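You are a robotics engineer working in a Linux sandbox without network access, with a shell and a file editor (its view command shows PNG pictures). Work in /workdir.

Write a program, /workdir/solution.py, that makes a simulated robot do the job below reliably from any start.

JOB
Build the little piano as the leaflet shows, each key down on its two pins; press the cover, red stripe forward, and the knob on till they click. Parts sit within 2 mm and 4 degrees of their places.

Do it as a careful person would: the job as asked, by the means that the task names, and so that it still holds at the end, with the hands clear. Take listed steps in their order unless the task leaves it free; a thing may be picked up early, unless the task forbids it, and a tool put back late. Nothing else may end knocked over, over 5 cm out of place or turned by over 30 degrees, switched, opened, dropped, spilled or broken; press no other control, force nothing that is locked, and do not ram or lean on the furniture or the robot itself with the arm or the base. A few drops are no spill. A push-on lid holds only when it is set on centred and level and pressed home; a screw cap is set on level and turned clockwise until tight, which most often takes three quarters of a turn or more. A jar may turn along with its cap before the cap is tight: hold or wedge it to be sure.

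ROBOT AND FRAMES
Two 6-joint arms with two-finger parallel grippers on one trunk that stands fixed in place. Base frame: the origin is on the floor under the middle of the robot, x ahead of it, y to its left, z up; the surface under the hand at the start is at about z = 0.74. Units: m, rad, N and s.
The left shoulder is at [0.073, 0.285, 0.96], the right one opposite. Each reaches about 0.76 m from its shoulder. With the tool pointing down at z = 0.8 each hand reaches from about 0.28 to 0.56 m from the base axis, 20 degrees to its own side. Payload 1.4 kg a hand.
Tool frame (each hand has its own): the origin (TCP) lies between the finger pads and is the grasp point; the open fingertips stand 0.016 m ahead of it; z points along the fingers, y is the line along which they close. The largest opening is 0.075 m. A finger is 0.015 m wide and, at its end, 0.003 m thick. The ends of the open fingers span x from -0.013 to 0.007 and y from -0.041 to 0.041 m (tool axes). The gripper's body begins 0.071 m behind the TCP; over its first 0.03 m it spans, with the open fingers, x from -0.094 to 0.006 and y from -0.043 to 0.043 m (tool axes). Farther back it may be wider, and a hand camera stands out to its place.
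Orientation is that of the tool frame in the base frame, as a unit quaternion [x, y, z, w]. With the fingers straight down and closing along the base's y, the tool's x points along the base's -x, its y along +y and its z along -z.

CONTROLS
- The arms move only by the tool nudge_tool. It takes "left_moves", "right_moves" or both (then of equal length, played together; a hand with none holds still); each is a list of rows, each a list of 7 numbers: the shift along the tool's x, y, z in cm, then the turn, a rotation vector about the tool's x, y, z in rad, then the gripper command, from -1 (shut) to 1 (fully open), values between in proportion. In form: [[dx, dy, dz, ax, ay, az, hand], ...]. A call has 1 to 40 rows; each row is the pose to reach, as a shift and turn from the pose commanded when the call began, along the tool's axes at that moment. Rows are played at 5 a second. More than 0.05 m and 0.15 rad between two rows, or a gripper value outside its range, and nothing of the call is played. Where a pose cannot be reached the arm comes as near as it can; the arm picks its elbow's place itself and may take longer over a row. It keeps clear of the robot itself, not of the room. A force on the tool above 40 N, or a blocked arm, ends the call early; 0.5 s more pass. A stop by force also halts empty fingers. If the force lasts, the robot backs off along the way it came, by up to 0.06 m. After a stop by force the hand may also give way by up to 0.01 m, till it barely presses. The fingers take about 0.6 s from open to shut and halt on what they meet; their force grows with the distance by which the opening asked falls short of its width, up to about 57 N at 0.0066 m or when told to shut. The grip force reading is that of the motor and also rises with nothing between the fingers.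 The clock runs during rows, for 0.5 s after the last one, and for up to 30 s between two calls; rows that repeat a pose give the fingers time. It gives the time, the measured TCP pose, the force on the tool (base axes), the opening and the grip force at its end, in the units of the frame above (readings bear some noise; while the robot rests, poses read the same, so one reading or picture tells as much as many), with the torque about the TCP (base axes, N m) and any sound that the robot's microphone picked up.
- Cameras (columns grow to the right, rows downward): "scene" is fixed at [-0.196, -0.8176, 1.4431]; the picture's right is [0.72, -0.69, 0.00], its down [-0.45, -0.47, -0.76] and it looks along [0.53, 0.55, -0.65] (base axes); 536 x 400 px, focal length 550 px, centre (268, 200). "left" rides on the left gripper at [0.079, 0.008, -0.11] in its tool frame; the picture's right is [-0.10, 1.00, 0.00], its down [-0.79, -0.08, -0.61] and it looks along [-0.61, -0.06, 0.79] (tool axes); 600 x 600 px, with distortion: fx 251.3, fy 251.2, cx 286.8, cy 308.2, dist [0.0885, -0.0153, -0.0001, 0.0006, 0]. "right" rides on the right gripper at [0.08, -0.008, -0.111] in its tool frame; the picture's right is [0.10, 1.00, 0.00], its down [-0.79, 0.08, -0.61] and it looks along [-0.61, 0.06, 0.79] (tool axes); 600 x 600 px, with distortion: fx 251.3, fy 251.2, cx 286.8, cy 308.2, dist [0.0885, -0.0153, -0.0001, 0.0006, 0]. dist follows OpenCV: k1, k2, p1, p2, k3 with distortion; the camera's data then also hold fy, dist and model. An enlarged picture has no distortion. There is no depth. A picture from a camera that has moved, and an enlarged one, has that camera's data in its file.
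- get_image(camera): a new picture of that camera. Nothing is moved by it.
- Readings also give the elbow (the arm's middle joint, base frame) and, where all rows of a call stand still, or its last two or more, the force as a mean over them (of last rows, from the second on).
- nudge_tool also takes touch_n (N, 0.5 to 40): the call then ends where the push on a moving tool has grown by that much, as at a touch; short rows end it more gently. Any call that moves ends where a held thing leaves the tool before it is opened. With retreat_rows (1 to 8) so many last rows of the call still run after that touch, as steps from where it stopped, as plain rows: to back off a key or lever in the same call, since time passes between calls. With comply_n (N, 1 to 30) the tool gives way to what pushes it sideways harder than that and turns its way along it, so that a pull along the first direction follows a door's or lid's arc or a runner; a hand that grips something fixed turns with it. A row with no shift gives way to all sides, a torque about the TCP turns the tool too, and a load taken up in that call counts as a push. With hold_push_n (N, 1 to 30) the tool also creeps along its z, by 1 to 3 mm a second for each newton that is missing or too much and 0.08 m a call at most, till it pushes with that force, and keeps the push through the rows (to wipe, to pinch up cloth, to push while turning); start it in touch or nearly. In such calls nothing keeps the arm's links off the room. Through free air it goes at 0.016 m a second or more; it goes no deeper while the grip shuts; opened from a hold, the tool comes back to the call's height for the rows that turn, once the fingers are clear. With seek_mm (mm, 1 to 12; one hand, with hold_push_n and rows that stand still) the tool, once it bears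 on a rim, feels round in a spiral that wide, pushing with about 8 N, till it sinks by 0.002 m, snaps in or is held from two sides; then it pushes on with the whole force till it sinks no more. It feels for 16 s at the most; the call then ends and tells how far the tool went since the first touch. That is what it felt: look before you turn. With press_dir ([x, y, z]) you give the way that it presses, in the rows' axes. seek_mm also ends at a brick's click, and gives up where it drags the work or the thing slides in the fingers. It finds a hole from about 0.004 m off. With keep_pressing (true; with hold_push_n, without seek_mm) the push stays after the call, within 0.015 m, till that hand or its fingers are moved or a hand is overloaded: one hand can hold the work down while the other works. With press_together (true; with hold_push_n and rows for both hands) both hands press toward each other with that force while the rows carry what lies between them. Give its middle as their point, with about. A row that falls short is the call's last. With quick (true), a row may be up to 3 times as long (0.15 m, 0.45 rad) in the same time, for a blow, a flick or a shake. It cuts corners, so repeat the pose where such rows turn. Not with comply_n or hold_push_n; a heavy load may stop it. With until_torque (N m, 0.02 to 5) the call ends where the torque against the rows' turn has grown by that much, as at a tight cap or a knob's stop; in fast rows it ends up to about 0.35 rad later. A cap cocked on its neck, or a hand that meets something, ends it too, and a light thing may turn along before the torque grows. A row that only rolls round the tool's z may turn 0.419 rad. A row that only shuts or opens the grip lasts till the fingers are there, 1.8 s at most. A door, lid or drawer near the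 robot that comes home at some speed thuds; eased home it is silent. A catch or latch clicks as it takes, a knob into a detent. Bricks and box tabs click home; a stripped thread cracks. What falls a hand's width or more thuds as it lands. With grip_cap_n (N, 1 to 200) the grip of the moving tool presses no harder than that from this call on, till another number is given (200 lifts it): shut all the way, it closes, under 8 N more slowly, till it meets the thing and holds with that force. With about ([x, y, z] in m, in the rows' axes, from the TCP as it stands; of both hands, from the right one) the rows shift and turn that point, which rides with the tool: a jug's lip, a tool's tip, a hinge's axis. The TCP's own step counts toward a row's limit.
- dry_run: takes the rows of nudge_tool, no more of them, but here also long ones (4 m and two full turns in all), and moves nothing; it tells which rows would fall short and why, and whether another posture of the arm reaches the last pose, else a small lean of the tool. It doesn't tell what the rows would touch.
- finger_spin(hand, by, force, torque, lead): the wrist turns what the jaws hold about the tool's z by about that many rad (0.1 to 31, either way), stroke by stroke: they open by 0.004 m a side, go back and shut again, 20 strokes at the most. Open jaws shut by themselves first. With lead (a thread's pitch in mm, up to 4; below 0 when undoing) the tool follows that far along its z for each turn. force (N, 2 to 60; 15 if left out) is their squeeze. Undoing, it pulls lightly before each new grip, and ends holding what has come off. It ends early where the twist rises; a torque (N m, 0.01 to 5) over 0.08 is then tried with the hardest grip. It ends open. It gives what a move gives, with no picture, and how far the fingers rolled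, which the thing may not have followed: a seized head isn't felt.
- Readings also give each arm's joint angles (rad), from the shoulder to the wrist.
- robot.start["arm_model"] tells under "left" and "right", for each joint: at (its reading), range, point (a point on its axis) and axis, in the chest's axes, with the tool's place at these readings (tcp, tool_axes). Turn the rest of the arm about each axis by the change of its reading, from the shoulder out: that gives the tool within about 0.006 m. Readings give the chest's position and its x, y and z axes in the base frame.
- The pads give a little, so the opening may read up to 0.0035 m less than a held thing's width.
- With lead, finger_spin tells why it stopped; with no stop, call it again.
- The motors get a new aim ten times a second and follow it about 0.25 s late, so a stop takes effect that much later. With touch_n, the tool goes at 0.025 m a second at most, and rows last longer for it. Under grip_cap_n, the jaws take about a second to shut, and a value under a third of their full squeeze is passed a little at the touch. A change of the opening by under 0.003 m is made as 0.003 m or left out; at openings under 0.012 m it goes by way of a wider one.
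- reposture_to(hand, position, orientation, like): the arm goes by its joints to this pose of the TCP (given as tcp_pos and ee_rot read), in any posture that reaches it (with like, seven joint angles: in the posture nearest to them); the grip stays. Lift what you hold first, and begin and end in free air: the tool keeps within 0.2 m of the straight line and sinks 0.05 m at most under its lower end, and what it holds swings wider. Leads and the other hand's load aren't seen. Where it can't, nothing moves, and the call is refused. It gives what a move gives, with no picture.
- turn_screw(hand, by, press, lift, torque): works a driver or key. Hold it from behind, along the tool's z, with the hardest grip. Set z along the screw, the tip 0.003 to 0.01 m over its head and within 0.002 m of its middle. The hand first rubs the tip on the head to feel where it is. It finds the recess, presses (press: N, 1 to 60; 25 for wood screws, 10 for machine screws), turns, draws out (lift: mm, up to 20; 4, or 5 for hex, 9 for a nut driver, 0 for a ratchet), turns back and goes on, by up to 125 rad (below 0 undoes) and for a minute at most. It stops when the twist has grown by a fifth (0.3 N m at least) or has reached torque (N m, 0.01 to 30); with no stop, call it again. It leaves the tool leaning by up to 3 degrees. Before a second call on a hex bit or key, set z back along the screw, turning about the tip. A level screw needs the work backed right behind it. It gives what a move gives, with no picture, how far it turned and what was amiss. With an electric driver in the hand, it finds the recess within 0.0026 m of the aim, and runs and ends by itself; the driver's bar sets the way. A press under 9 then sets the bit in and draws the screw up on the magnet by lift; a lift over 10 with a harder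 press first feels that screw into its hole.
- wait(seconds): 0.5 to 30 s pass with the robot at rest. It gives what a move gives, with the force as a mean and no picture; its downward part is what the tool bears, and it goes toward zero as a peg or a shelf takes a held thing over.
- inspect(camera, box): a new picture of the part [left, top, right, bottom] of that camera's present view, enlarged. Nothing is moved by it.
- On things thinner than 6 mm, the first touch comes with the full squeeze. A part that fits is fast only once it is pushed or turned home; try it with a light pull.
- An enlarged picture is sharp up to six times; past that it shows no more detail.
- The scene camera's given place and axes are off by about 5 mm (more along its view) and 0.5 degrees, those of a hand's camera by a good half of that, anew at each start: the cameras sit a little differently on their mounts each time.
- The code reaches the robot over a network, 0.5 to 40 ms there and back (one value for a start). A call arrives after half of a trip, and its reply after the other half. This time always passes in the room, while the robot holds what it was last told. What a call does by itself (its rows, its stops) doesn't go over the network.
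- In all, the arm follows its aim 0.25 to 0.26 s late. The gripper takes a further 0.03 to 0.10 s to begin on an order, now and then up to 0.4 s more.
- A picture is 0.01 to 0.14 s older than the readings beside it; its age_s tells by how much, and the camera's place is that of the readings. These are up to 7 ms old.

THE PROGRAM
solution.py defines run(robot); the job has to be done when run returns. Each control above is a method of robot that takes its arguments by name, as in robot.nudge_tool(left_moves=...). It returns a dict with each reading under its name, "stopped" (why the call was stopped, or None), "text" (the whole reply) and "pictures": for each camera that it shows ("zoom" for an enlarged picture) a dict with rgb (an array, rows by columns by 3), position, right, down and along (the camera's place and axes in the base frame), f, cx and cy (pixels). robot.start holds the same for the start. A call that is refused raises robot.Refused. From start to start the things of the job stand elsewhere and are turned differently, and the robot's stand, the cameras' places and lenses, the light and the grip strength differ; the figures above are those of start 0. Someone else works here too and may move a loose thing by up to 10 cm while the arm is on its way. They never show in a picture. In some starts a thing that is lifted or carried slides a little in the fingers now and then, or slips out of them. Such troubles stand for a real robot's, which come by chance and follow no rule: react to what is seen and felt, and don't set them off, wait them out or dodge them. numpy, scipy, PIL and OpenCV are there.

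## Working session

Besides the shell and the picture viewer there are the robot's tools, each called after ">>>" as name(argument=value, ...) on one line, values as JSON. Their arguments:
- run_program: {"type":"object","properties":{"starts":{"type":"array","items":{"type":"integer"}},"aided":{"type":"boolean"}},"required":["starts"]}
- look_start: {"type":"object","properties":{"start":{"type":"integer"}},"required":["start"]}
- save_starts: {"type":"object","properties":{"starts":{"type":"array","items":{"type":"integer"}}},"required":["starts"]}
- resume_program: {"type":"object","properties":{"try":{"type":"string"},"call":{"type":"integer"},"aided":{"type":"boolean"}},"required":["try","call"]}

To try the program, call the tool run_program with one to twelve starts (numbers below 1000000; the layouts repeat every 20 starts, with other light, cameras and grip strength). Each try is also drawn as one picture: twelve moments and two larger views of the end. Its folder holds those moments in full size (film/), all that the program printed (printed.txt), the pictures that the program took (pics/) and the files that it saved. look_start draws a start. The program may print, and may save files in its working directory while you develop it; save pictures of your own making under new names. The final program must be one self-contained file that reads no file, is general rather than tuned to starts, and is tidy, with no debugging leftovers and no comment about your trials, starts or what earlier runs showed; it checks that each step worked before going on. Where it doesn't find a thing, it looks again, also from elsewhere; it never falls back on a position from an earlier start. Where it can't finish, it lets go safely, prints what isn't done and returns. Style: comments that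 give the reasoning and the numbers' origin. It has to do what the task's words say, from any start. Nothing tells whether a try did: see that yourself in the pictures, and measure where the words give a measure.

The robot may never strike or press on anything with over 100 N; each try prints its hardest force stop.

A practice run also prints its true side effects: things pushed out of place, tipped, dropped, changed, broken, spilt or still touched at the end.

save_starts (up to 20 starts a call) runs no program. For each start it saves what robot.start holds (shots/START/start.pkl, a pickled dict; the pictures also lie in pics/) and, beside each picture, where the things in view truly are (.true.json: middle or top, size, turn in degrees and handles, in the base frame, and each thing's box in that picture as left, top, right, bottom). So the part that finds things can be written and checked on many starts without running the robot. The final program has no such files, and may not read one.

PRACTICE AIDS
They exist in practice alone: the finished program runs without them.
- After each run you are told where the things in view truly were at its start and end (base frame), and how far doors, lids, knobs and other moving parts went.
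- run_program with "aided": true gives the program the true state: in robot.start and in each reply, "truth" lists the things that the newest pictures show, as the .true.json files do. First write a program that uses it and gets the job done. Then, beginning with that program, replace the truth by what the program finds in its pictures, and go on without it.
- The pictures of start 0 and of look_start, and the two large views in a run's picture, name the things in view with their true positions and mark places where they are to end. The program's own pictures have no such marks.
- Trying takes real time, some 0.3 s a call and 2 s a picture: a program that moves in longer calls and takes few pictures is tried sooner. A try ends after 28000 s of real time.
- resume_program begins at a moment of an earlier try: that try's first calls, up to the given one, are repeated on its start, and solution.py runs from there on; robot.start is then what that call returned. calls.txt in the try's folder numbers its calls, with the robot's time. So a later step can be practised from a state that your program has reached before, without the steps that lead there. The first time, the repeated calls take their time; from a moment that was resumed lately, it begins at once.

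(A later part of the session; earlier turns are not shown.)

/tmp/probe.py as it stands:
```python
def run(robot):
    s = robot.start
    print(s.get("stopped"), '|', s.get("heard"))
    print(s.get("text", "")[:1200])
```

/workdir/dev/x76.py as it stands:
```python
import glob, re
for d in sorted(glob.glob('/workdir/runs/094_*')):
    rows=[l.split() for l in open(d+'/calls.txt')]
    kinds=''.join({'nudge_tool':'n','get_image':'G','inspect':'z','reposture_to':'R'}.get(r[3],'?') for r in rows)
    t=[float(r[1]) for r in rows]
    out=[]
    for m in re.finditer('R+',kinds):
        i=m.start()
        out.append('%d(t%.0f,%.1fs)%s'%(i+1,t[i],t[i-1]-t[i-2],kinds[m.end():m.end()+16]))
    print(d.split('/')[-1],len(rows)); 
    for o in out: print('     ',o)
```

>>> run_program(starts=[533492,544573,555654,566735,577816,588997,599078,601159,623346,634423,645507,656682])

```text
start 533492: the program ran to its end; ended at 1207 s after 701 calls; force stops 0; side effects: none; picture: runs/098_start533492/film.png
truly, at the start (base frame, m): key bed middle [0.401, 0.019, 0.765], turned -88.0 degrees; c note key middle [0.32, 0.288, 0.752], turned -1.0 degrees; sharp key middle [0.418, -0.212, 0.758], turned -93.0 degrees; d note key middle [0.533, 0.377, 0.753], turned 0.0 degrees; sharp key middle [0.415, -0.258, 0.758], turned -96.0 degrees; e note key middle [0.268, 0.288, 0.752], turned 1.0 degrees; f note key middle [0.424, 0.288, 0.752], turned 2.0 degrees; sharp key middle [0.411, -0.304, 0.758], turned -95.0 degrees; g note key middle [0.372, 0.288, 0.752], turned 0.0 degrees; sharp key middle [0.407, -0.35, 0.758], turned -97.0 degrees; a note key middle [0.476, 0.288, 0.752], turned -1.0 degrees; sharp key middle [0.403, -0.396, 0.758], turned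 -94.0 degrees; b note key middle [0.265, -0.272, 0.752], turned 174.0 degrees; top c note key middle [0.317, -0.276, 0.752], turned 176.0 degrees; key cover middle [0.523, -0.313, 0.754], turned -95.0 degrees; volume knob middle [0.414, 0.42, 0.753], turned 81.0 degrees
truly, at the end (base frame, m): key bed middle [0.341, 0.003, 0.765], turned -101.0 degrees; c note key middle [0.347, 0.069, 0.767], turned -101.0 degrees; sharp key middle [0.352, -0.04, 0.773], turned -100.0 degrees; d note key middle [0.343, 0.046, 0.767], turned -101.0 degrees; sharp key middle [0.357, -0.013, 0.773], turned -101.0 degrees; e note key middle [0.339, 0.023, 0.767], turned -101.0 degrees; f note key middle [0.335, 0.0, 0.767], turned -101.0 degrees; sharp key middle [0.365, 0.027, 0.773], turned -101.0 degrees; g note key middle [0.33, -0.024, 0.767], turned -101.0 degrees; sharp key middle [0.348, -0.066, 0.773], turned -101.0 degrees; a note key middle [0.326, -0.047, 0.767], turned -100.0 degrees; sharp key middle [0.37, 0.055, 0.773], turned -101.0 degrees; b note key middle [0.322, -0.07, 0.767], turned -100.0 degrees; top c note key middle [0.318, -0.093, 0.767], turned -101.0 degrees; key cover middle [0.409, -0.026, 0.788], turned -101.0 degrees; volume knob middle [0.342, 0.106, 0.788], turned 55.0 degrees
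The piano is built.

start 544573: the program ran to its end; ended at 1237 s after 726 calls; force stops 0; side effects: none; picture: runs/098_start544573/film.png
truly, at the start (base frame, m): key bed middle [0.314, -0.143, 0.765], turned -163.0 degrees; c note key middle [0.274, 0.145, 0.752], turned -1.0 degrees; sharp key middle [0.363, -0.356, 0.758], turned -88.0 degrees; d note key middle [0.482, 0.144, 0.752], turned 1.0 degrees; sharp key middle [0.363, -0.402, 0.758], turned -91.0 degrees; e note key middle [0.222, 0.145, 0.752], turned 1.0 degrees; f note key middle [0.378, 0.144, 0.752], turned 2.0 degrees; sharp key middle [0.363, -0.448, 0.758], turned -90.0 degrees; g note key middle [0.326, 0.145, 0.752], turned 0.0 degrees; sharp key middle [0.363, -0.494, 0.758], turned -92.0 degrees; a note key middle [0.43, 0.144, 0.752], turned -1.0 degrees; sharp key middle [0.363, -0.54, 0.758], turned -89.0 degrees; b note key middle [0.215, -0.428, 0.752], turned 179.0 degrees; top c note key middle [0.267, -0.428, 0.752], turned -179.0 degrees; key cover middle [0.475, -0.448, 0.754], turned -90.0 degrees; volume knob middle [0.352, 0.27, 0.753], turned -90.0 degrees
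truly, at the end (base frame, m): key bed middle [0.326, -0.13, 0.765], turned -79.0 degrees; c note key middle [0.308, -0.066, 0.767], turned -79.0 degrees; sharp key middle [0.346, -0.139, 0.773], turned -80.0 degrees; d note key middle [0.312, -0.089, 0.767], turned -79.0 degrees; sharp key middle [0.357, -0.192, 0.773], turned -79.0 degrees; e note key middle [0.316, -0.112, 0.767], turned -79.0 degrees; f note key middle [0.321, -0.135, 0.767], turned -79.0 degrees; sharp key middle [0.351, -0.165, 0.773], turned -79.0 degrees; g note key middle [0.325, -0.158, 0.767], turned -79.0 degrees; sharp key middle [0.339, -0.099, 0.773], turned -79.0 degrees; a note key middle [0.33, -0.182, 0.767], turned -79.0 degrees; sharp key middle [0.333, -0.071, 0.773], turned -79.0 degrees; b note key middle [0.334, -0.205, 0.767], turned -79.0 degrees; top c note key middle [0.339, -0.228, 0.767], turned -79.0 degrees; key cover middle [0.399, -0.132, 0.788], turned -79.0 degrees; volume knob middle [0.289, -0.034, 0.788], turned -75.0 degrees
The piano is built.

start 555654: the program ran to its end; ended at 1001 s after 625 calls; force stops 0; side effects: none; picture: runs/098_start555654/film.png
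truly, at the start (base frame, m): key bed middle [0.31, 0.018, 0.765], turned -169.0 degrees; c note key middle [0.27, 0.288, 0.752], turned -1.0 degrees; sharp key middle [0.363, -0.198, 0.758], turned -88.0 degrees; d note key middle [0.478, 0.288, 0.752], turned 1.0 degrees; sharp key middle [0.363, -0.244, 0.758], turned -91.0 degrees; e note key middle [0.218, 0.288, 0.752], turned 1.0 degrees; f note key middle [0.374, 0.288, 0.752], turned 2.0 degrees; sharp key middle [0.363, -0.29, 0.758], turned -90.0 degrees; g note key middle [0.322, 0.288, 0.752], turned 0.0 degrees; sharp key middle [0.363, -0.336, 0.758], turned -92.0 degrees; a note key middle [0.426, 0.288, 0.752], turned -1.0 degrees; sharp key middle [0.338, -0.383, 0.758], turned 83.0 degrees; b note key middle [0.215, -0.27, 0.752], turned 179.0 degrees; top c note key middle [0.267, -0.27, 0.752], turned -179.0 degrees; key cover middle [0.475, -0.29, 0.754], turned -90.0 degrees; volume knob middle [0.348, 0.413, 0.753], turned -90.0 degrees
truly, at the end (base frame, m): key bed middle [0.311, 0.001, 0.765], turned -90.0 degrees; c note key middle [0.305, 0.067, 0.767], turned -90.0 degrees; sharp key middle [0.329, 0.03, 0.773], turned -90.0 degrees; d note key middle [0.305, 0.043, 0.767], turned -90.0 degrees; sharp key middle [0.329, -0.039, 0.773], turned -90.0 degrees; e note key middle [0.305, 0.02, 0.767], turned -90.0 degrees; f note key middle [0.305, -0.004, 0.767], turned -90.0 degrees; sharp key middle [0.329, -0.012, 0.773], turned -90.0 degrees; g note key middle [0.305, -0.027, 0.767], turned -90.0 degrees; sharp key middle [0.329, 0.058, 0.773], turned -90.0 degrees; a note key middle [0.305, -0.05, 0.767], turned -90.0 degrees; sharp key middle [0.329, -0.066, 0.773], turned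 -90.0 degrees; b note key middle [0.305, -0.074, 0.767], turned -90.0 degrees; top c note key middle [0.305, -0.098, 0.767], turned -90.0 degrees; key cover middle [0.382, -0.015, 0.788], turned -90.0 degrees; volume knob middle [0.292, 0.102, 0.788], turned -113.0 degrees
The piano is built.

start 566735: the program ran to its end; ended at 1015 s after 618 calls; force stops 0; side effects: none; picture: runs/098_start566735/film.png
truly, at the start (base frame, m): key bed middle [0.446, -0.057, 0.765], turned -89.0 degrees; c note key middle [0.37, 0.238, 0.752], turned -1.0 degrees; sharp key middle [0.465, -0.264, 0.758], turned -86.0 degrees; d note key middle [0.578, 0.238, 0.752], turned 1.0 degrees; sharp key middle [0.466, -0.31, 0.758], turned -89.0 degrees; e note key middle [0.318, 0.238, 0.752], turned 1.0 degrees; f note key middle [0.474, 0.238, 0.752], turned 2.0 degrees; sharp key middle [0.468, -0.356, 0.758], turned -88.0 degrees; g note key middle [0.422, 0.238, 0.752], turned 0.0 degrees; sharp key middle [0.469, -0.402, 0.758], turned -90.0 degrees; a note key middle [0.526, 0.238, 0.752], turned -1.0 degrees; sharp key middle [0.47, -0.448, 0.758], turned -87.0 degrees; b note key middle [0.32, -0.34, 0.752], turned -179.0 degrees; top c note key middle [0.372, -0.338, 0.752], turned -177.0 degrees; key cover middle [0.58, -0.352, 0.754], turned -88.0 degrees; volume knob middle [0.448, 0.363, 0.753], turned -90.0 degrees
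truly, at the end (base frame, m): key bed middle [0.387, -0.011, 0.765], turned -88.0 degrees; c note key middle [0.379, 0.055, 0.767], turned -88.0 degrees; sharp key middle [0.407, -0.077, 0.773], turned -88.0 degrees; d note key middle [0.38, 0.031, 0.767], turned -88.0 degrees; sharp key middle [0.406, -0.05, 0.773], turned -88.0 degrees; e note key middle [0.38, 0.008, 0.767], turned -88.0 degrees; f note key middle [0.381, -0.016, 0.767], turned -88.0 degrees; sharp key middle [0.406, -0.023, 0.773], turned -88.0 degrees; g note key middle [0.382, -0.039, 0.767], turned -88.0 degrees; sharp key middle [0.404, 0.046, 0.773], turned -88.0 degrees; a note key middle [0.382, -0.062, 0.767], turned -88.0 degrees; sharp key middle [0.405, 0.018, 0.773], turned -88.0 degrees; b note key middle [0.383, -0.086, 0.767], turned -88.0 degrees; top c note key middle [0.384, -0.109, 0.767], turned -88.0 degrees; key cover middle [0.459, -0.025, 0.788], turned -88.0 degrees; volume knob middle [0.365, 0.09, 0.788], turned -100.0 degrees
The piano is built.

start 577816: the program ran to its end; ended at 1217 s after 697 calls; force stops 0; side effects: none; picture: runs/098_start577816/film.png
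truly, at the start (base frame, m): key bed middle [0.439, -0.144, 0.765], turned 178.0 degrees; c note key middle [0.37, 0.138, 0.752], turned -1.0 degrees; sharp key middle [0.46, -0.344, 0.758], turned -86.0 degrees; d note key middle [0.578, 0.138, 0.752], turned 1.0 degrees; sharp key middle [0.462, -0.39, 0.758], turned -89.0 degrees; e note key middle [0.318, 0.138, 0.752], turned 1.0 degrees; f note key middle [0.474, 0.138, 0.752], turned 2.0 degrees; sharp key middle [0.463, -0.436, 0.758], turned -88.0 degrees; g note key middle [0.422, 0.138, 0.752], turned 0.0 degrees; sharp key middle [0.465, -0.482, 0.758], turned -90.0 degrees; a note key middle [0.526, 0.138, 0.752], turned -1.0 degrees; sharp key middle [0.359, -0.527, 0.758], turned -81.0 degrees; b note key middle [0.315, -0.421, 0.752], turned -179.0 degrees; top c note key middle [0.367, -0.419, 0.752], turned -177.0 degrees; key cover middle [0.576, -0.432, 0.754], turned -88.0 degrees; volume knob middle [0.529, 0.27, 0.753], turned 59.0 degrees
truly, at the end (base frame, m): key bed middle [0.371, -0.117, 0.765], turned -86.0 degrees; c note key middle [0.361, -0.051, 0.767], turned -86.0 degrees; sharp key middle [0.39, -0.129, 0.773], turned -86.0 degrees; d note key middle [0.362, -0.075, 0.767], turned -86.0 degrees; sharp key middle [0.394, -0.182, 0.773], turned -86.0 degrees; e note key middle [0.364, -0.099, 0.767], turned -86.0 degrees; f note key middle [0.366, -0.122, 0.767], turned -86.0 degrees; sharp key middle [0.388, -0.087, 0.773], turned -86.0 degrees; g note key middle [0.367, -0.145, 0.767], turned -86.0 degrees; sharp key middle [0.385, -0.059, 0.773], turned -86.0 degrees; a note key middle [0.368, -0.168, 0.767], turned -86.0 degrees; sharp key middle [0.392, -0.155, 0.773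], turned -86.0 degrees; b note key middle [0.37, -0.193, 0.767], turned -86.0 degrees; top c note key middle [0.371, -0.216, 0.767], turned -86.0 degrees; key cover middle [0.443, -0.128, 0.788], turned -86.0 degrees; volume knob middle [0.346, -0.017, 0.788], turned 66.0 degrees
The piano is built.

start 588997: the program ran to its end; ended at 1194 s after 782 calls; force stops 0; side effects: none; picture: runs/098_start588997/film.png
truly, at the start (base frame, m): key bed middle [0.362, -0.031, 0.765], turned 84.0 degrees; c note key middle [0.363, 0.244, 0.752], turned -4.0 degrees; sharp key middle [0.462, -0.248, 0.758], turned -88.0 degrees; d note key middle [0.571, 0.232, 0.752], turned -2.0 degrees; sharp key middle [0.462, -0.294, 0.758], turned -91.0 degrees; e note key middle [0.311, 0.247, 0.752], turned -2.0 degrees; f note key middle [0.467, 0.238, 0.752], turned -1.0 degrees; sharp key middle [0.463, -0.34, 0.758], turned -90.0 degrees; g note key middle [0.417, 0.23, 0.752], turned 170.0 degrees; sharp key middle [0.462, -0.386, 0.758], turned -92.0 degrees; a note key middle [0.519, 0.235, 0.752], turned -4.0 degrees; sharp key middle [0.462, -0.432, 0.758], turned -89.0 degrees; b note key middle [0.315, -0.32, 0.752], turned 179.0 degrees; top c note key middle [0.367, -0.32, 0.752], turned -179.0 degrees; key cover middle [0.575, -0.34, 0.754], turned -90.0 degrees; volume knob middle [0.448, 0.364, 0.753], turned -93.0 degrees
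truly, at the end (base frame, m): key bed middle [0.369, -0.031, 0.765], turned -92.0 degrees; c note key middle [0.365, 0.035, 0.767], turned -92.0 degrees; sharp key middle [0.387, -0.044, 0.773], turned -92.0 degrees; d note key middle [0.364, 0.011, 0.767], turned -92.0 degrees; sharp key middle [0.388, -0.004, 0.773], turned -92.0 degrees; e note key middle [0.364, -0.012, 0.767], turned -92.0 degrees; f note key middle [0.363, -0.036, 0.767], turned -92.0 degrees; sharp key middle [0.386, -0.072, 0.773], turned -92.0 degrees; g note key middle [0.362, -0.059, 0.767], turned -91.0 degrees; sharp key middle [0.389, 0.025, 0.773], turned -91.0 degrees; a note key middle [0.362, -0.083, 0.767], turned -92.0 degrees; sharp key middle [0.386, -0.098, 0.773], turned -91.0 degrees; b note key middle [0.361, -0.106, 0.767], turned -92.0 degrees; top c note key middle [0.361, -0.13, 0.767], turned -92.0 degrees; key cover middle [0.44, -0.049, 0.788], turned -92.0 degrees; volume knob middle [0.354, 0.071, 0.788], turned -106.0 degrees
The piano is built.

start 599078: the program ran to its end; ended at 1094 s after 702 calls; force stops 0; side effects: none; picture: runs/098_start599078/film.png
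truly, at the start (base frame, m): key bed middle [0.374, 0.025, 0.765], turned -1.0 degrees; c note key middle [0.264, 0.35, 0.752], turned -3.0 degrees; sharp key middle [0.362, -0.148, 0.758], turned -88.0 degrees; d note key middle [0.471, 0.341, 0.752], turned -1.0 degrees; sharp key middle [0.362, -0.194, 0.758], turned -91.0 degrees; e note key middle [0.212, 0.352, 0.752], turned -1.0 degrees; f note key middle [0.368, 0.345, 0.752], turned 0.0 degrees; sharp key middle [0.363, -0.24, 0.758], turned -90.0 degrees; g note key middle [0.316, 0.347, 0.752], turned -2.0 degrees; sharp key middle [0.362, -0.286, 0.758], turned -92.0 degrees; a note key middle [0.42, 0.343, 0.752], turned -3.0 degrees; sharp key middle [0.362, -0.332, 0.758], turned -89.0 degrees; b note key middle [0.215, -0.22, 0.752], turned 179.0 degrees; top c note key middle [0.267, -0.22, 0.752], turned -179.0 degrees; key cover middle [0.475, -0.24, 0.754], turned -90.0 degrees; volume knob middle [0.452, 0.471, 0.753], turned 95.0 degrees
truly, at the end (base frame, m): key bed middle [0.304, 0.04, 0.765], turned -90.0 degrees; c note key middle [0.298, 0.106, 0.767], turned -90.0 degrees; sharp key middle [0.323, 0.028, 0.773], turned -90.0 degrees; d note key middle [0.297, 0.083, 0.767], turned -90.0 degrees; sharp key middle [0.322, 0.069, 0.773], turned -90.0 degrees; e note key middle [0.298, 0.06, 0.767], turned -89.0 degrees; f note key middle [0.298, 0.036, 0.767], turned -90.0 degrees; sharp key middle [0.323, 0.001, 0.773], turned -90.0 degrees; g note key middle [0.298, 0.012, 0.767], turned -90.0 degrees; sharp key middle [0.322, 0.098, 0.773], turned -90.0 degrees; a note key middle [0.298, -0.011, 0.767], turned -90.0 degrees; sharp key middle [0.323, -0.026, 0.773], turned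 -90.0 degrees; b note key middle [0.298, -0.034, 0.767], turned -90.0 degrees; top c note key middle [0.299, -0.058, 0.767], turned -89.0 degrees; key cover middle [0.376, 0.025, 0.788], turned -90.0 degrees; volume knob middle [0.285, 0.142, 0.788], turned 71.0 degrees
The piano is built.

start 601159: the program ran to its end; ended at 1058 s after 652 calls; force stops 0; side effects: none; picture: runs/098_start601159/film.png
truly, at the start (base frame, m): key bed middle [0.34, -0.064, 0.765], turned -178.0 degrees; c note key middle [0.27, 0.188, 0.752], turned -1.0 degrees; sharp key middle [0.367, -0.308, 0.758], turned -90.0 degrees; d note key middle [0.478, 0.188, 0.752], turned 1.0 degrees; sharp key middle [0.366, -0.354, 0.758], turned -93.0 degrees; e note key middle [0.218, 0.188, 0.752], turned 1.0 degrees; f note key middle [0.374, 0.188, 0.752], turned 2.0 degrees; sharp key middle [0.364, -0.4, 0.758], turned -92.0 degrees; g note key middle [0.322, 0.188, 0.752], turned 0.0 degrees; sharp key middle [0.363, -0.446, 0.758], turned -94.0 degrees; a note key middle [0.426, 0.188, 0.752], turned -1.0 degrees; sharp key middle [0.361, -0.492, 0.758], turned -91.0 degrees; b note key middle [0.218, -0.375, 0.752], turned 177.0 degrees; top c note key middle [0.269, -0.377, 0.752], turned 179.0 degrees; key cover middle [0.477, -0.404, 0.754], turned -92.0 degrees; volume knob middle [0.358, 0.317, 0.753], turned -19.0 degrees
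truly, at the end (base frame, m): key bed middle [0.297, -0.064, 0.765], turned -91.0 degrees; c note key middle [0.291, 0.003, 0.767], turned -91.0 degrees; sharp key middle [0.314, -0.131, 0.773], turned -91.0 degrees; d note key middle [0.291, -0.021, 0.767], turned -91.0 degrees; sharp key middle [0.314, -0.104, 0.773], turned -91.0 degrees; e note key middle [0.291, -0.044, 0.767], turned -91.0 degrees; f note key middle [0.29, -0.068, 0.767], turned -91.0 degrees; sharp key middle [0.316, -0.036, 0.773], turned -91.0 degrees; g note key middle [0.29, -0.092, 0.767], turned -91.0 degrees; sharp key middle [0.316, -0.007, 0.773], turned -91.0 degrees; a note key middle [0.29, -0.115, 0.767], turned -91.0 degrees; sharp key middle [0.315, -0.077, 0.773], turned -91.0 degrees; b note key middle [0.289, -0.139, 0.767], turned -91.0 degrees; top c note key middle [0.29, -0.162, 0.767], turned -91.0 degrees; key cover middle [0.368, -0.081, 0.788], turned -91.0 degrees; volume knob middle [0.279, 0.038, 0.788], turned -25.0 degrees
The piano is built.

start 623346: the program ran to its end; ended at 1325 s after 816 calls; force stops 0; side effects: none; picture: runs/098_start623346/film.png
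truly, at the start (base frame, m): key bed middle [0.335, 0.064, 0.765], turned -84.0 degrees; c note key middle [0.274, 0.35, 0.752], turned -4.0 degrees; sharp key middle [0.385, -0.138, 0.758], turned 73.0 degrees; d note key middle [0.482, 0.34, 0.752], turned -2.0 degrees; sharp key middle [0.362, -0.194, 0.758], turned -91.0 degrees; e note key middle [0.222, 0.352, 0.752], turned -2.0 degrees; f note key middle [0.394, 0.427, 0.753], turned -3.0 degrees; sharp key middle [0.381, -0.245, 0.758], turned -92.0 degrees; g note key middle [0.326, 0.347, 0.752], turned -3.0 degrees; sharp key middle [0.362, -0.286, 0.758], turned -92.0 degrees; a note key middle [0.43, 0.342, 0.752], turned -4.0 degrees; sharp key middle [0.362, -0.332, 0.758], turned -89.0 degrees; b note key middle [0.215, -0.22, 0.752], turned 179.0 degrees; top c note key middle [0.271, -0.272, 0.752], turned 180.0 degrees; key cover middle [0.475, -0.24, 0.754], turned -90.0 degrees; volume knob middle [0.474, 0.45, 0.753], turned 73.0 degrees
truly, at the end (base frame, m): key bed middle [0.279, 0.045, 0.765], turned -88.0 degrees; c note key middle [0.271, 0.11, 0.767], turned -88.0 degrees; sharp key middle [0.3, -0.021, 0.773], turned -88.0 degrees; d note key middle [0.272, 0.087, 0.767], turned -88.0 degrees; sharp key middle [0.296, 0.102, 0.773], turned -88.0 degrees; e note key middle [0.272, 0.064, 0.767], turned -88.0 degrees; f note key middle [0.273, 0.04, 0.767], turned -88.0 degrees; sharp key middle [0.299, 0.006, 0.773], turned -88.0 degrees; g note key middle [0.274, 0.017, 0.767], turned -88.0 degrees; sharp key middle [0.298, 0.032, 0.773], turned -88.0 degrees; a note key middle [0.275, -0.007, 0.767], turned -88.0 degrees; sharp key middle [0.297, 0.074, 0.773], turned -88.0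 degrees; b note key middle [0.276, -0.03, 0.767], turned -88.0 degrees; top c note key middle [0.276, -0.054, 0.767], turned -88.0 degrees; key cover middle [0.351, 0.031, 0.788], turned -88.0 degrees; volume knob middle [0.257, 0.145, 0.788], turned 54.0 degrees
The piano is built.

start 634423: the program ran to its end; ended at 1149 s after 721 calls; force stops 0; side effects: none; picture: runs/098_start634423/film.png
truly, at the start (base frame, m): key bed middle [0.472, 0.038, 0.765], turned -14.0 degrees; c note key middle [0.367, 0.34, 0.752], turned -4.0 degrees; sharp key middle [0.46, -0.15, 0.758], turned -85.0 degrees; d note key middle [0.574, 0.328, 0.752], turned -2.0 degrees; sharp key middle [0.462, -0.196, 0.758], turned -88.0 degrees; e note key middle [0.315, 0.343, 0.752], turned -2.0 degrees; f note key middle [0.47, 0.334, 0.752], turned -1.0 degrees; sharp key middle [0.465, -0.224, 0.758], turned 95.0 degrees; g note key middle [0.419, 0.337, 0.752], turned -3.0 degrees; sharp key middle [0.467, -0.287, 0.758], turned -89.0 degrees; a note key middle [0.454, 0.467, 0.752], turned 87.0 degrees; sharp key middle [0.469, -0.333, 0.758], turned -86.0 degrees; b note key middle [0.316, -0.229, 0.752], turned -178.0 degrees; top c note key middle [0.364, -0.273, 0.752], turned 180.0 degrees; key cover middle [0.577, -0.236, 0.754], turned -87.0 degrees; volume knob middle [0.582, 0.44, 0.753], turned -39.0 degrees
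truly, at the end (base frame, m): key bed middle [0.376, 0.019, 0.765], turned -88.0 degrees; c note key middle [0.368, 0.085, 0.767], turned -88.0 degrees; sharp key middle [0.393, 0.047, 0.773], turned -88.0 degrees; d note key middle [0.368, 0.061, 0.767], turned -88.0 degrees; sharp key middle [0.395, -0.02, 0.773], turned -88.0 degrees; e note key middle [0.369, 0.038, 0.767], turned -89.0 degrees; f note key middle [0.37, 0.014, 0.767], turned -88.0 degrees; sharp key middle [0.396, -0.047, 0.773], turned -88.0 degrees; g note key middle [0.37, -0.009, 0.767], turned -88.0 degrees; sharp key middle [0.394, 0.007, 0.773], turned -88.0 degrees; a note key middle [0.371, -0.033, 0.767], turned -88.0 degrees; sharp key middle [0.393, 0.076, 0.773], turned -88.0 degrees; b note key middle [0.371, -0.057, 0.767], turned -88.0 degrees; top c note key middle [0.372, -0.079, 0.767], turned -88.0 degrees; key cover middle [0.448, 0.005, 0.788], turned -88.0 degrees; volume knob middle [0.354, 0.12, 0.788], turned -54.0 degrees
The piano is built.

start 645507: the program ran to its end; ended at 1018 s after 613 calls; force stops 0; side effects: none; picture: runs/098_start645507/film.png
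truly, at the start (base frame, m): key bed middle [0.475, 0.01, 0.765], turned -97.0 degrees; c note key middle [0.367, 0.283, 0.752], turned -1.0 degrees; sharp key middle [0.461, -0.211, 0.758], turned -87.0 degrees; d note key middle [0.58, 0.353, 0.752], turned -173.0 degrees; sharp key middle [0.461, -0.257, 0.758], turned -90.0 degrees; e note key middle [0.315, 0.283, 0.752], turned 1.0 degrees; f note key middle [0.471, 0.283, 0.752], turned 2.0 degrees; sharp key middle [0.462, -0.303, 0.758], turned -89.0 degrees; g note key middle [0.419, 0.283, 0.752], turned 0.0 degrees; sharp key middle [0.463, -0.349, 0.758], turned -91.0 degrees; a note key middle [0.523, 0.283, 0.752], turned -1.0 degrees; sharp key middle [0.464, -0.395, 0.758], turned -88.0 degrees; b note key middle [0.311, -0.261, 0.752], turned 8.0 degrees; top c note key middle [0.367, -0.285, 0.752], turned -178.0 degrees; key cover middle [0.575, -0.3, 0.754], turned -89.0 degrees; volume knob middle [0.445, 0.408, 0.753], turned -90.0 degrees
truly, at the end (base frame, m): key bed middle [0.378, -0.02, 0.765], turned -90.0 degrees; c note key middle [0.372, 0.046, 0.767], turned -90.0 degrees; sharp key middle [0.397, 0.009, 0.773], turned -90.0 degrees; d note key middle [0.372, 0.023, 0.767], turned -90.0 degrees; sharp key middle [0.397, -0.086, 0.773], turned -90.0 degrees; e note key middle [0.372, 0.0, 0.767], turned -90.0 degrees; f note key middle [0.373, -0.024, 0.767], turned -90.0 degrees; sharp key middle [0.397, 0.037, 0.773], turned -90.0 degrees; g note key middle [0.372, -0.048, 0.767], turned -90.0 degrees; sharp key middle [0.396, -0.06, 0.773], turned -90.0 degrees; a note key middle [0.372, -0.071, 0.767], turned -90.0 degrees; sharp key middle [0.397, -0.033, 0.773], turned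 -91.0 degrees; b note key middle [0.372, -0.095, 0.767], turned -90.0 degrees; top c note key middle [0.372, -0.118, 0.767], turned -90.0 degrees; key cover middle [0.45, -0.036, 0.788], turned -90.0 degrees; volume knob middle [0.36, 0.082, 0.788], turned -110.0 degrees
The piano is built.

start 656682: the program ran to its end; ended at 996 s after 611 calls; force stops 0; side effects: none; picture: runs/098_start656682/film.png
truly, at the start (base frame, m): key bed middle [0.421, -0.09, 0.765], turned -149.0 degrees; c note key middle [0.374, 0.207, 0.752], turned -3.0 degrees; sharp key middle [0.462, -0.298, 0.758], turned -88.0 degrees; d note key middle [0.582, 0.201, 0.752], turned -1.0 degrees; sharp key middle [0.462, -0.344, 0.758], turned -91.0 degrees; e note key middle [0.322, 0.208, 0.752], turned -1.0 degrees; f note key middle [0.478, 0.204, 0.752], turned 0.0 degrees; sharp key middle [0.463, -0.39, 0.758], turned -90.0 degrees; g note key middle [0.426, 0.205, 0.752], turned -2.0 degrees; sharp key middle [0.462, -0.436, 0.758], turned -92.0 degrees; a note key middle [0.53, 0.202, 0.752], turned -3.0 degrees; sharp key middle [0.462, -0.482, 0.758], turned -89.0 degrees; b note key middle [0.315, -0.37, 0.752], turned 179.0 degrees; top c note key middle [0.367, -0.37, 0.752], turned -179.0 degrees; key cover middle [0.575, -0.39, 0.754], turned -90.0 degrees; volume knob middle [0.515, 0.32, 0.753], turned -7.0 degrees
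truly, at the end (base frame, m): key bed middle [0.393, -0.045, 0.765], turned -93.0 degrees; c note key middle [0.391, 0.022, 0.767], turned -93.0 degrees; sharp key middle [0.408, -0.113, 0.773], turned -94.0 degrees; d note key middle [0.39, -0.002, 0.767], turned -94.0 degrees; sharp key middle [0.411, -0.059, 0.773], turned -94.0 degrees; e note key middle [0.389, -0.025, 0.767], turned -93.0 degrees; f note key middle [0.387, -0.049, 0.767], turned -93.0 degrees; sharp key middle [0.409, -0.086, 0.773], turned -93.0 degrees; g note key middle [0.386, -0.073, 0.767], turned -94.0 degrees; sharp key middle [0.414, -0.018, 0.773], turned -94.0 degrees; a note key middle [0.384, -0.096, 0.767], turned -93.0 degrees; sharp key middle [0.415, 0.01, 0.773], turned -93.0 degrees; b note key middle [0.383, -0.12, 0.767], turned -93.0 degrees; top c note key middle [0.381, -0.143, 0.767], turned -93.0 degrees; key cover middle [0.464, -0.065, 0.788], turned -93.0 degrees; volume knob middle [0.381, 0.057, 0.788], turned -15.0 degrees
The piano is built.
```

```bash
cd /workdir; sed -i "s#094_\*#098_*#" dev/x76.py; python3 dev/x76.py; cp /tmp/probe.py solution.py; sed -i 's/\[:1200\]//; s/print(s.get("text", ""))/print([l for l in s.get("text", "").split("\\n") if "short" in l or "width" in l or "sank" in l or "seek" in l])/' solution.py; cat solution.py
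```

```text
098_start533492 701
      650(t1110,5.2s)nnnnnnGznGznnnnn
      694(t1196,6.1s)nnnnnn
098_start544573 726
      343(t536,1.6s)nnnnnGznnGznnnnG
      685(t1164,5.2s)nnnnnnGznGznnnnn
      719(t1225,5.0s)nnnnnn
098_start555654 625
      315(t513,4.1s)nGznRRGznRRnnnGz
      321(t519,2.8s)GznRRnnnGznGznnn
      326(t522,1.0s)nnnGznGznnnnnnnG
      587(t940,4.7s)nnnnnnGznGznnnnn
      618(t990,6.0s)nnnnnn
098_start566735 618
      579(t950,12.0s)nnnnnnGznGznnnnn
      611(t1004,6.1s)nnnnnn
098_start577816 697
      651(t1133,6.5s)nnnnnnGznGznnnnn
      690(t1204,5.1s)nnnnnn
098_start588997 782
      728(t1112,6.0s)GznnGznGznGznRRn
      743(t1132,5.1s)nnnnnnGznGznnnnn
      775(t1183,5.9s)nnnnnn
098_start599078 702
      357(t570,2.0s)GznRRnnnGznnGznn
      362(t573,0.8s)nnnGznnGznnnnnnn
      664(t1032,5.2s)nnnnnnGznGznnnnn
      695(t1083,6.2s)nnnnnn
098_start601159 652
      606(t969,5.2s)nnnnnnGznGznnnnn
      645(t1047,6.0s)nnnnnn
098_start623346 816
      470(t696,4.9s)nGznnGznnnnnnnGz
      773(t1232,5.8s)nnnnnnGznGznnnnn
      809(t1314,7.7s)nnnnnn
098_start634423 721
      649(t1007,1.6s)nnnnnGznnGznnnnG
      678(t1071,5.1s)nnnnnnGznGznnnnn
      714(t1138,6.1s)nnnnnn
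098_start645507 613
      572(t944,5.2s)nnnnnnGznGznnnnn
      606(t1007,6.2s)nnnnnn
098_start656682 611
      573(t934,5.2s)nnnnnnGznGznnnnn
      604(t985,6.2s)nnnnnn
def run(robot):
    s = robot.start
    print(s.get("stopped"), '|', s.get("heard"))
    print([l for l in s.get("text", "").split("\n") if "short" in l or "width" in l or "sank" in l or "seek" in l])
```

View /workdir/runs/098_start623346/film.png

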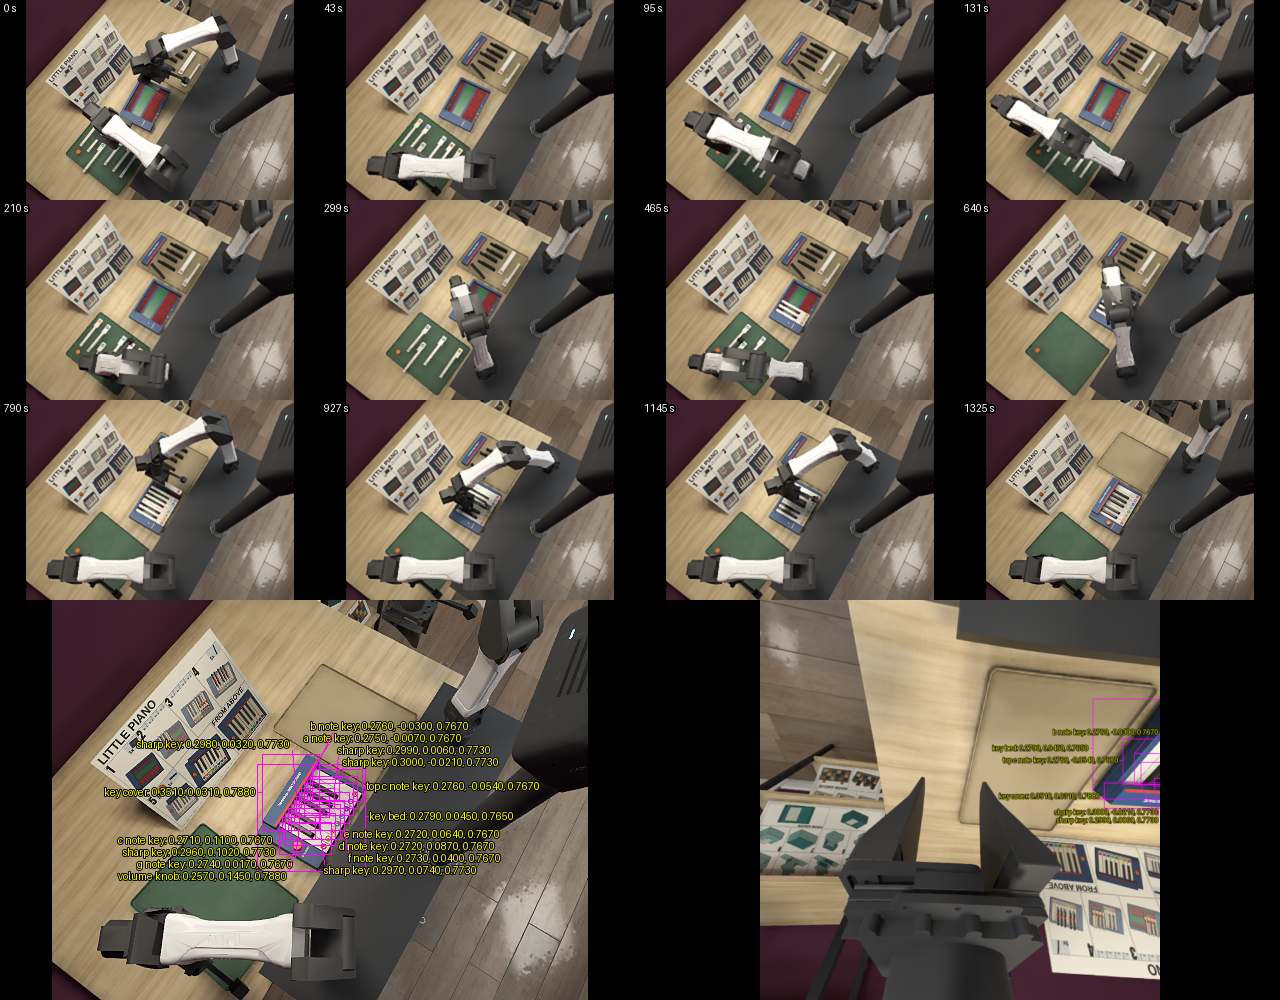

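>>> resume_program(try="094_start421301", call=125)

```text
start 421301: the program ran to its end; ended at 194 s after 0 calls; force stops 0; side effects: none; picture: runs/099_start421301/film.png
truly, at the start (base frame, m): key bed middle [0.304, -0.035, 0.765], turned 81.0 degrees; c note key middle [0.27, 0.238, 0.752], turned -1.0 degrees; sharp key middle [0.363, -0.248, 0.758], turned -88.0 degrees; d note key middle [0.478, 0.238, 0.752], turned 1.0 degrees; sharp key middle [0.363, -0.294, 0.758], turned -91.0 degrees; e note key middle [0.218, 0.238, 0.752], turned 1.0 degrees; f note key middle [0.374, 0.238, 0.752], turned 2.0 degrees; sharp key middle [0.363, -0.34, 0.758], turned -90.0 degrees; g note key middle [0.323, 0.248, 0.752], turned -3.0 degrees; sharp key middle [0.363, -0.386, 0.758], turned -92.0 degrees; a note key middle [0.426, 0.238, 0.752], turned -1.0 degrees; sharp key middle [0.294, -0.426, 0.758], turned 91.0 degrees; b note key middle [0.215, -0.32, 0.752], turned 179.0 degrees; top c note key middle [0.267, -0.32, 0.752], turned -179.0 degrees; key cover middle [0.475, -0.34, 0.754], turned -90.0 degrees; volume knob middle [0.348, 0.363, 0.753], turned -90.0 degrees
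truly, at the end (base frame, m): key bed middle [0.297, -0.037, 0.765], turned -29.0 degrees; c note key middle [0.27, 0.238, 0.752], turned -1.0 degrees; sharp key middle [0.363, -0.248, 0.758], turned -88.0 degrees; d note key middle [0.478, 0.238, 0.752], turned 1.0 degrees; sharp key middle [0.363, -0.294, 0.758], turned -91.0 degrees; e note key middle [0.218, 0.238, 0.752], turned 1.0 degrees; f note key middle [0.374, 0.238, 0.752], turned 2.0 degrees; sharp key middle [0.363, -0.34, 0.758], turned -90.0 degrees; g note key middle [0.323, 0.248, 0.752], turned -3.0 degrees; sharp key middle [0.363, -0.386, 0.758], turned -92.0 degrees; a note key middle [0.426, 0.238, 0.752], turned -1.0 degrees; sharp key middle [0.294, -0.426, 0.758], turned 91.0 degrees; b note key middle [0.215, -0.32, 0.752], turned 179.0 degrees; top c note key middle [0.267, -0.32, 0.752], turned -179.0 degrees; key cover middle [0.475, -0.34, 0.754], turned -90.0 degrees; volume knob middle [0.348, 0.363, 0.753], turned -90.0 degrees
None | None
['left_grip_width: 0.063', "left hand out of reach, approached as far as the arm can: row 9 (row 9: the arm would meet the robot's body; short by 0.004 m and 0.0 rad)", 'right_grip_width: 0.075']
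```

>>> resume_program(try="094_start432482", call=558)

```text
start 432482: the program ran to its end; ended at 893 s after 0 calls; force stops 0; side effects: none; picture: runs/100_start432482/film.png
truly, at the start (base frame, m): key bed middle [0.421, -0.09, 0.765], turned -149.0 degrees; c note key middle [0.374, 0.207, 0.752], turned -3.0 degrees; sharp key middle [0.462, -0.298, 0.758], turned -88.0 degrees; d note key middle [0.582, 0.201, 0.752], turned -1.0 degrees; sharp key middle [0.462, -0.344, 0.758], turned -91.0 degrees; e note key middle [0.322, 0.208, 0.752], turned -1.0 degrees; f note key middle [0.478, 0.204, 0.752], turned 0.0 degrees; sharp key middle [0.463, -0.39, 0.758], turned -90.0 degrees; g note key middle [0.426, 0.205, 0.752], turned -2.0 degrees; sharp key middle [0.462, -0.436, 0.758], turned -92.0 degrees; a note key middle [0.53, 0.202, 0.752], turned -3.0 degrees; sharp key middle [0.462, -0.482, 0.758], turned -89.0 degrees; b note key middle [0.315, -0.37, 0.752], turned 179.0 degrees; top c note key middle [0.367, -0.37, 0.752], turned -179.0 degrees; key cover middle [0.575, -0.39, 0.754], turned -90.0 degrees; volume knob middle [0.515, 0.32, 0.753], turned -7.0 degrees
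truly, at the end (base frame, m): key bed middle [0.378, -0.045, 0.765], turned -86.0 degrees; c note key middle [0.368, 0.021, 0.767], turned -86.0 degrees; sharp key middle [0.401, -0.11, 0.773], turned -86.0 degrees; d note key middle [0.369, -0.002, 0.767], turned -86.0 degrees; sharp key middle [0.399, -0.083, 0.773], turned -86.0 degrees; e note key middle [0.371, -0.026, 0.767], turned -86.0 degrees; f note key middle [0.373, -0.049, 0.767], turned -86.0 degrees; sharp key middle [0.397, -0.056, 0.773], turned -86.0 degrees; g note key middle [0.374, -0.072, 0.767], turned -86.0 degrees; sharp key middle [0.393, 0.013, 0.773], turned -86.0 degrees; a note key middle [0.375, -0.096, 0.767], turned -86.0 degrees; sharp key middle [0.395, -0.015, 0.773], turned -86.0 degrees; b note key middle [0.377, -0.12, 0.767], turned -86.0 degrees; top c note key middle [0.379, -0.143, 0.767], turned -86.0 degrees; key cover middle [0.574, -0.395, 0.754], turned -87.0 degrees; volume knob middle [0.515, 0.32, 0.753], turned -7.0 degrees
stopped in row 4 (right hand): the held thing left the tool; the commanded pose is now the measured one | None
['left_grip_width: 0.0', 'right_grip_width: 0.0']
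```

>>> resume_program(try="094_start476806", call=406)

```text
start 476806: the program ran to its end; ended at 659 s after 0 calls; force stops 0; side effects: kbd key b is still touched; picture: runs/101_start476806/film.png
truly, at the start (base frame, m): key bed middle [0.335, 0.064, 0.765], turned -84.0 degrees; c note key middle [0.274, 0.35, 0.752], turned -4.0 degrees; sharp key middle [0.385, -0.138, 0.758], turned 73.0 degrees; d note key middle [0.482, 0.34, 0.752], turned -2.0 degrees; sharp key middle [0.363, -0.194, 0.758], turned -91.0 degrees; e note key middle [0.222, 0.352, 0.752], turned -2.0 degrees; f note key middle [0.394, 0.428, 0.753], turned -3.0 degrees; sharp key middle [0.382, -0.245, 0.758], turned -91.0 degrees; g note key middle [0.326, 0.347, 0.752], turned -3.0 degrees; sharp key middle [0.363, -0.286, 0.758], turned -92.0 degrees; a note key middle [0.43, 0.343, 0.752], turned -4.0 degrees; sharp key middle [0.363, -0.332, 0.758], turned -89.0 degrees; b note key middle [0.215, -0.22, 0.752], turned 179.0 degrees; top c note key middle [0.271, -0.272, 0.752], turned 180.0 degrees; key cover middle [0.475, -0.24, 0.754], turned -90.0 degrees; volume knob middle [0.474, 0.451, 0.753], turned 73.0 degrees
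truly, at the end (base frame, m): key bed middle [0.277, 0.044, 0.765], turned -87.0 degrees; c note key middle [0.268, 0.11, 0.767], turned -87.0 degrees; d note key middle [0.268, 0.086, 0.767], turned -87.0 degrees; sharp key middle [0.363, -0.194, 0.758], turned -91.0 degrees; e note key middle [0.27, 0.063, 0.767], turned -87.0 degrees; f note key middle [0.271, 0.039, 0.767], turned -87.0 degrees; sharp key middle [0.382, -0.245, 0.758], turned -91.0 degrees; g note key middle [0.272, 0.016, 0.767], turned -87.0 degrees; sharp key middle [0.363, -0.286, 0.758], turned -92.0 degrees; a note key middle [0.273, -0.007, 0.767], turned -87.0 degrees; sharp key middle [0.363, -0.332, 0.758], turned -89.0 degrees; b note key middle [0.215, -0.22, 0.752], turned 179.0 degrees; top c note key middle [0.271, -0.272, 0.752], turned 180.0 degrees; key cover middle [0.475, -0.24, 0.754], turned -90.0 degrees; volume knob middle [0.478, 0.441, 0.753], turned 71.0 degrees; beige key tray middle [0.348, -0.24, 0.746], turned -90.0 degrees
stopped in row 3 (right hand): the held thing left the tool; the commanded pose is now the measured one | None
['left_grip_width: 0.0', 'right_grip_width: 0.0129']
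```

>>> resume_program(try="094_start487987", call=582)

```text
start 487987: the program ran to its end; ended at 974 s after 0 calls; force stops 0; side effects: kbd cover is still touched; picture: runs/102_start487987/film.png
truly, at the start (base frame, m): key bed middle [0.475, 0.01, 0.765], turned -97.0 degrees; c note key middle [0.367, 0.283, 0.752], turned -1.0 degrees; sharp key middle [0.461, -0.21, 0.758], turned -87.0 degrees; d note key middle [0.58, 0.353, 0.752], turned -173.0 degrees; sharp key middle [0.462, -0.256, 0.758], turned -90.0 degrees; e note key middle [0.315, 0.283, 0.752], turned 1.0 degrees; f note key middle [0.471, 0.283, 0.752], turned 2.0 degrees; sharp key middle [0.463, -0.302, 0.758], turned -89.0 degrees; g note key middle [0.419, 0.283, 0.752], turned 0.0 degrees; sharp key middle [0.464, -0.348, 0.758], turned -91.0 degrees; a note key middle [0.523, 0.283, 0.752], turned -1.0 degrees; sharp key middle [0.465, -0.394, 0.758], turned -88.0 degrees; b note key middle [0.311, -0.261, 0.752], turned 8.0 degrees; top c note key middle [0.367, -0.284, 0.752], turned -178.0 degrees; key cover middle [0.575, -0.3, 0.754], turned -89.0 degrees; volume knob middle [0.445, 0.408, 0.753], turned -90.0 degrees
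truly, at the end (base frame, m): key bed middle [0.374, -0.004, 0.765], turned -91.0 degrees; c note key middle [0.369, 0.063, 0.767], turned -91.0 degrees; sharp key middle [0.391, -0.071, 0.773], turned -91.0 degrees; d note key middle [0.369, 0.038, 0.767], turned -91.0 degrees; sharp key middle [0.391, -0.044, 0.773], turned -91.0 degrees; e note key middle [0.368, 0.015, 0.767], turned -91.0 degrees; f note key middle [0.368, -0.008, 0.767], turned -91.0 degrees; g note key middle [0.367, -0.032, 0.767], turned -91.0 degrees; sharp key middle [0.393, 0.024, 0.773], turned -91.0 degrees; a note key middle [0.367, -0.055, 0.767], turned -91.0 degrees; sharp key middle [0.392, -0.017, 0.773], turned -91.0 degrees; b note key middle [0.366, -0.079, 0.767], turned -91.0 degrees; top c note key middle [0.366, -0.102, 0.767], turned -91.0 degrees; key cover middle [0.575, -0.3, 0.754], turned -89.0 degrees; volume knob middle [0.445, 0.408, 0.753], turned -90.0 degrees; beige key tray middle [0.448, -0.303, 0.746], turned -89.0 degrees
stopped in row 3 (right hand): the held thing left the tool; the commanded pose is now the measured one | None
['left_grip_width: 0.0', 'right_grip_width: 0.0402']
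```

>>> resume_program(try="094_start522311", call=331)

```text
start 522311: the program ran to its end; ended at 534 s after 0 calls; force stops 0; side effects: kbd key a is still touched; picture: runs/103_start522311/film.png
truly, at the start (base frame, m): key bed middle [0.509, -0.026, 0.765], turned 164.0 degrees; c note key middle [0.425, 0.235, 0.752], turned 1.0 degrees; sharp key middle [0.512, -0.248, 0.758], turned -88.0 degrees; d note key middle [0.633, 0.241, 0.752], turned 3.0 degrees; sharp key middle [0.512, -0.294, 0.758], turned -91.0 degrees; e note key middle [0.373, 0.233, 0.752], turned 3.0 degrees; f note key middle [0.529, 0.238, 0.752], turned 4.0 degrees; sharp key middle [0.513, -0.34, 0.758], turned -90.0 degrees; g note key middle [0.477, 0.236, 0.752], turned 2.0 degrees; sharp key middle [0.512, -0.386, 0.758], turned -92.0 degrees; a note key middle [0.581, 0.239, 0.752], turned 1.0 degrees; sharp key middle [0.512, -0.432, 0.758], turned -89.0 degrees; b note key middle [0.365, -0.32, 0.752], turned 179.0 degrees; top c note key middle [0.417, -0.32, 0.752], turned -179.0 degrees; key cover middle [0.625, -0.34, 0.754], turned -90.0 degrees; volume knob middle [0.633, 0.363, 0.753], turned 146.0 degrees
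truly, at the end (base frame, m): key bed middle [0.431, -0.039, 0.765], turned -90.0 degrees; c note key middle [0.425, 0.027, 0.767], turned -90.0 degrees; sharp key middle [0.512, -0.248, 0.758], turned -88.0 degrees; d note key middle [0.424, 0.004, 0.767], turned -90.0 degrees; sharp key middle [0.512, -0.294, 0.758], turned -91.0 degrees; e note key middle [0.424, -0.02, 0.767], turned -90.0 degrees; f note key middle [0.425, -0.044, 0.767], turned -90.0 degrees; g note key middle [0.424, -0.068, 0.767], turned -90.0 degrees; sharp key middle [0.512, -0.386, 0.758], turned -92.0 degrees; a note key middle [0.582, 0.24, 0.753], turned 1.0 degrees; sharp key middle [0.512, -0.432, 0.758], turned -89.0 degrees; b note key middle [0.365, -0.32, 0.752], turned 179.0 degrees; top c note key middle [0.417, -0.32, 0.752], turned -179.0 degrees; key cover middle [0.625, -0.34, 0.754], turned -90.0 degrees; volume knob middle [0.633, 0.363, 0.753], turned 146.0 degrees; green key tray middle [0.503, 0.259, 0.746], turned -88.0 degrees
stopped in row 1 (left hand): the held thing left the tool; the commanded pose is now the measured one | None
['left_grip_width: 0.0123', 'right_grip_width: 0.0269']
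```

>>> resume_program(try="094_start522311", call=623)

```text
start 522311: the program ran to its end; ended at 1027 s after 0 calls; force stops 0; side effects: kbd cover is still touched; picture: runs/104_start522311/film.png
truly, at the start (base frame, m): key bed middle [0.509, -0.026, 0.765], turned 164.0 degrees; c note key middle [0.425, 0.235, 0.752], turned 1.0 degrees; sharp key middle [0.512, -0.248, 0.758], turned -88.0 degrees; d note key middle [0.633, 0.241, 0.752], turned 3.0 degrees; sharp key middle [0.512, -0.294, 0.758], turned -91.0 degrees; e note key middle [0.373, 0.233, 0.752], turned 3.0 degrees; f note key middle [0.529, 0.238, 0.752], turned 4.0 degrees; sharp key middle [0.513, -0.34, 0.758], turned -90.0 degrees; g note key middle [0.477, 0.236, 0.752], turned 2.0 degrees; sharp key middle [0.512, -0.386, 0.758], turned -92.0 degrees; a note key middle [0.581, 0.239, 0.752], turned 1.0 degrees; sharp key middle [0.512, -0.432, 0.758], turned -89.0 degrees; b note key middle [0.365, -0.32, 0.752], turned 179.0 degrees; top c note key middle [0.417, -0.32, 0.752], turned -179.0 degrees; key cover middle [0.625, -0.34, 0.754], turned -90.0 degrees; volume knob middle [0.633, 0.363, 0.753], turned 146.0 degrees
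truly, at the end (base frame, m): key bed middle [0.431, -0.039, 0.766], turned -90.0 degrees; c note key middle [0.425, 0.027, 0.768], turned -90.0 degrees; sharp key middle [0.449, -0.079, 0.774], turned -90.0 degrees; d note key middle [0.425, 0.004, 0.768], turned -90.0 degrees; sharp key middle [0.449, -0.052, 0.774], turned -90.0 degrees; e note key middle [0.425, -0.02, 0.768], turned -90.0 degrees; f note key middle [0.425, -0.044, 0.768], turned -90.0 degrees; sharp key middle [0.449, -0.106, 0.774], turned -90.0 degrees; g note key middle [0.425, -0.067, 0.768], turned -90.0 degrees; sharp key middle [0.449, 0.018, 0.774], turned -90.0 degrees; a note key middle [0.425, -0.09, 0.768], turned -90.0 degrees; sharp key middle [0.449, -0.011, 0.774], turned -90.0 degrees; b note key middle [0.425, -0.114, 0.768], turned -90.0 degrees; top c note key middle [0.425, -0.138, 0.768], turned -90.0 degrees; key cover middle [0.504, -0.055, 0.79], turned -90.0 degrees; volume knob middle [0.633, 0.363, 0.753], turned 146.0 degrees
None | None
['left_grip_width: 0.0', 'right_grip_width: 0.0403']
```

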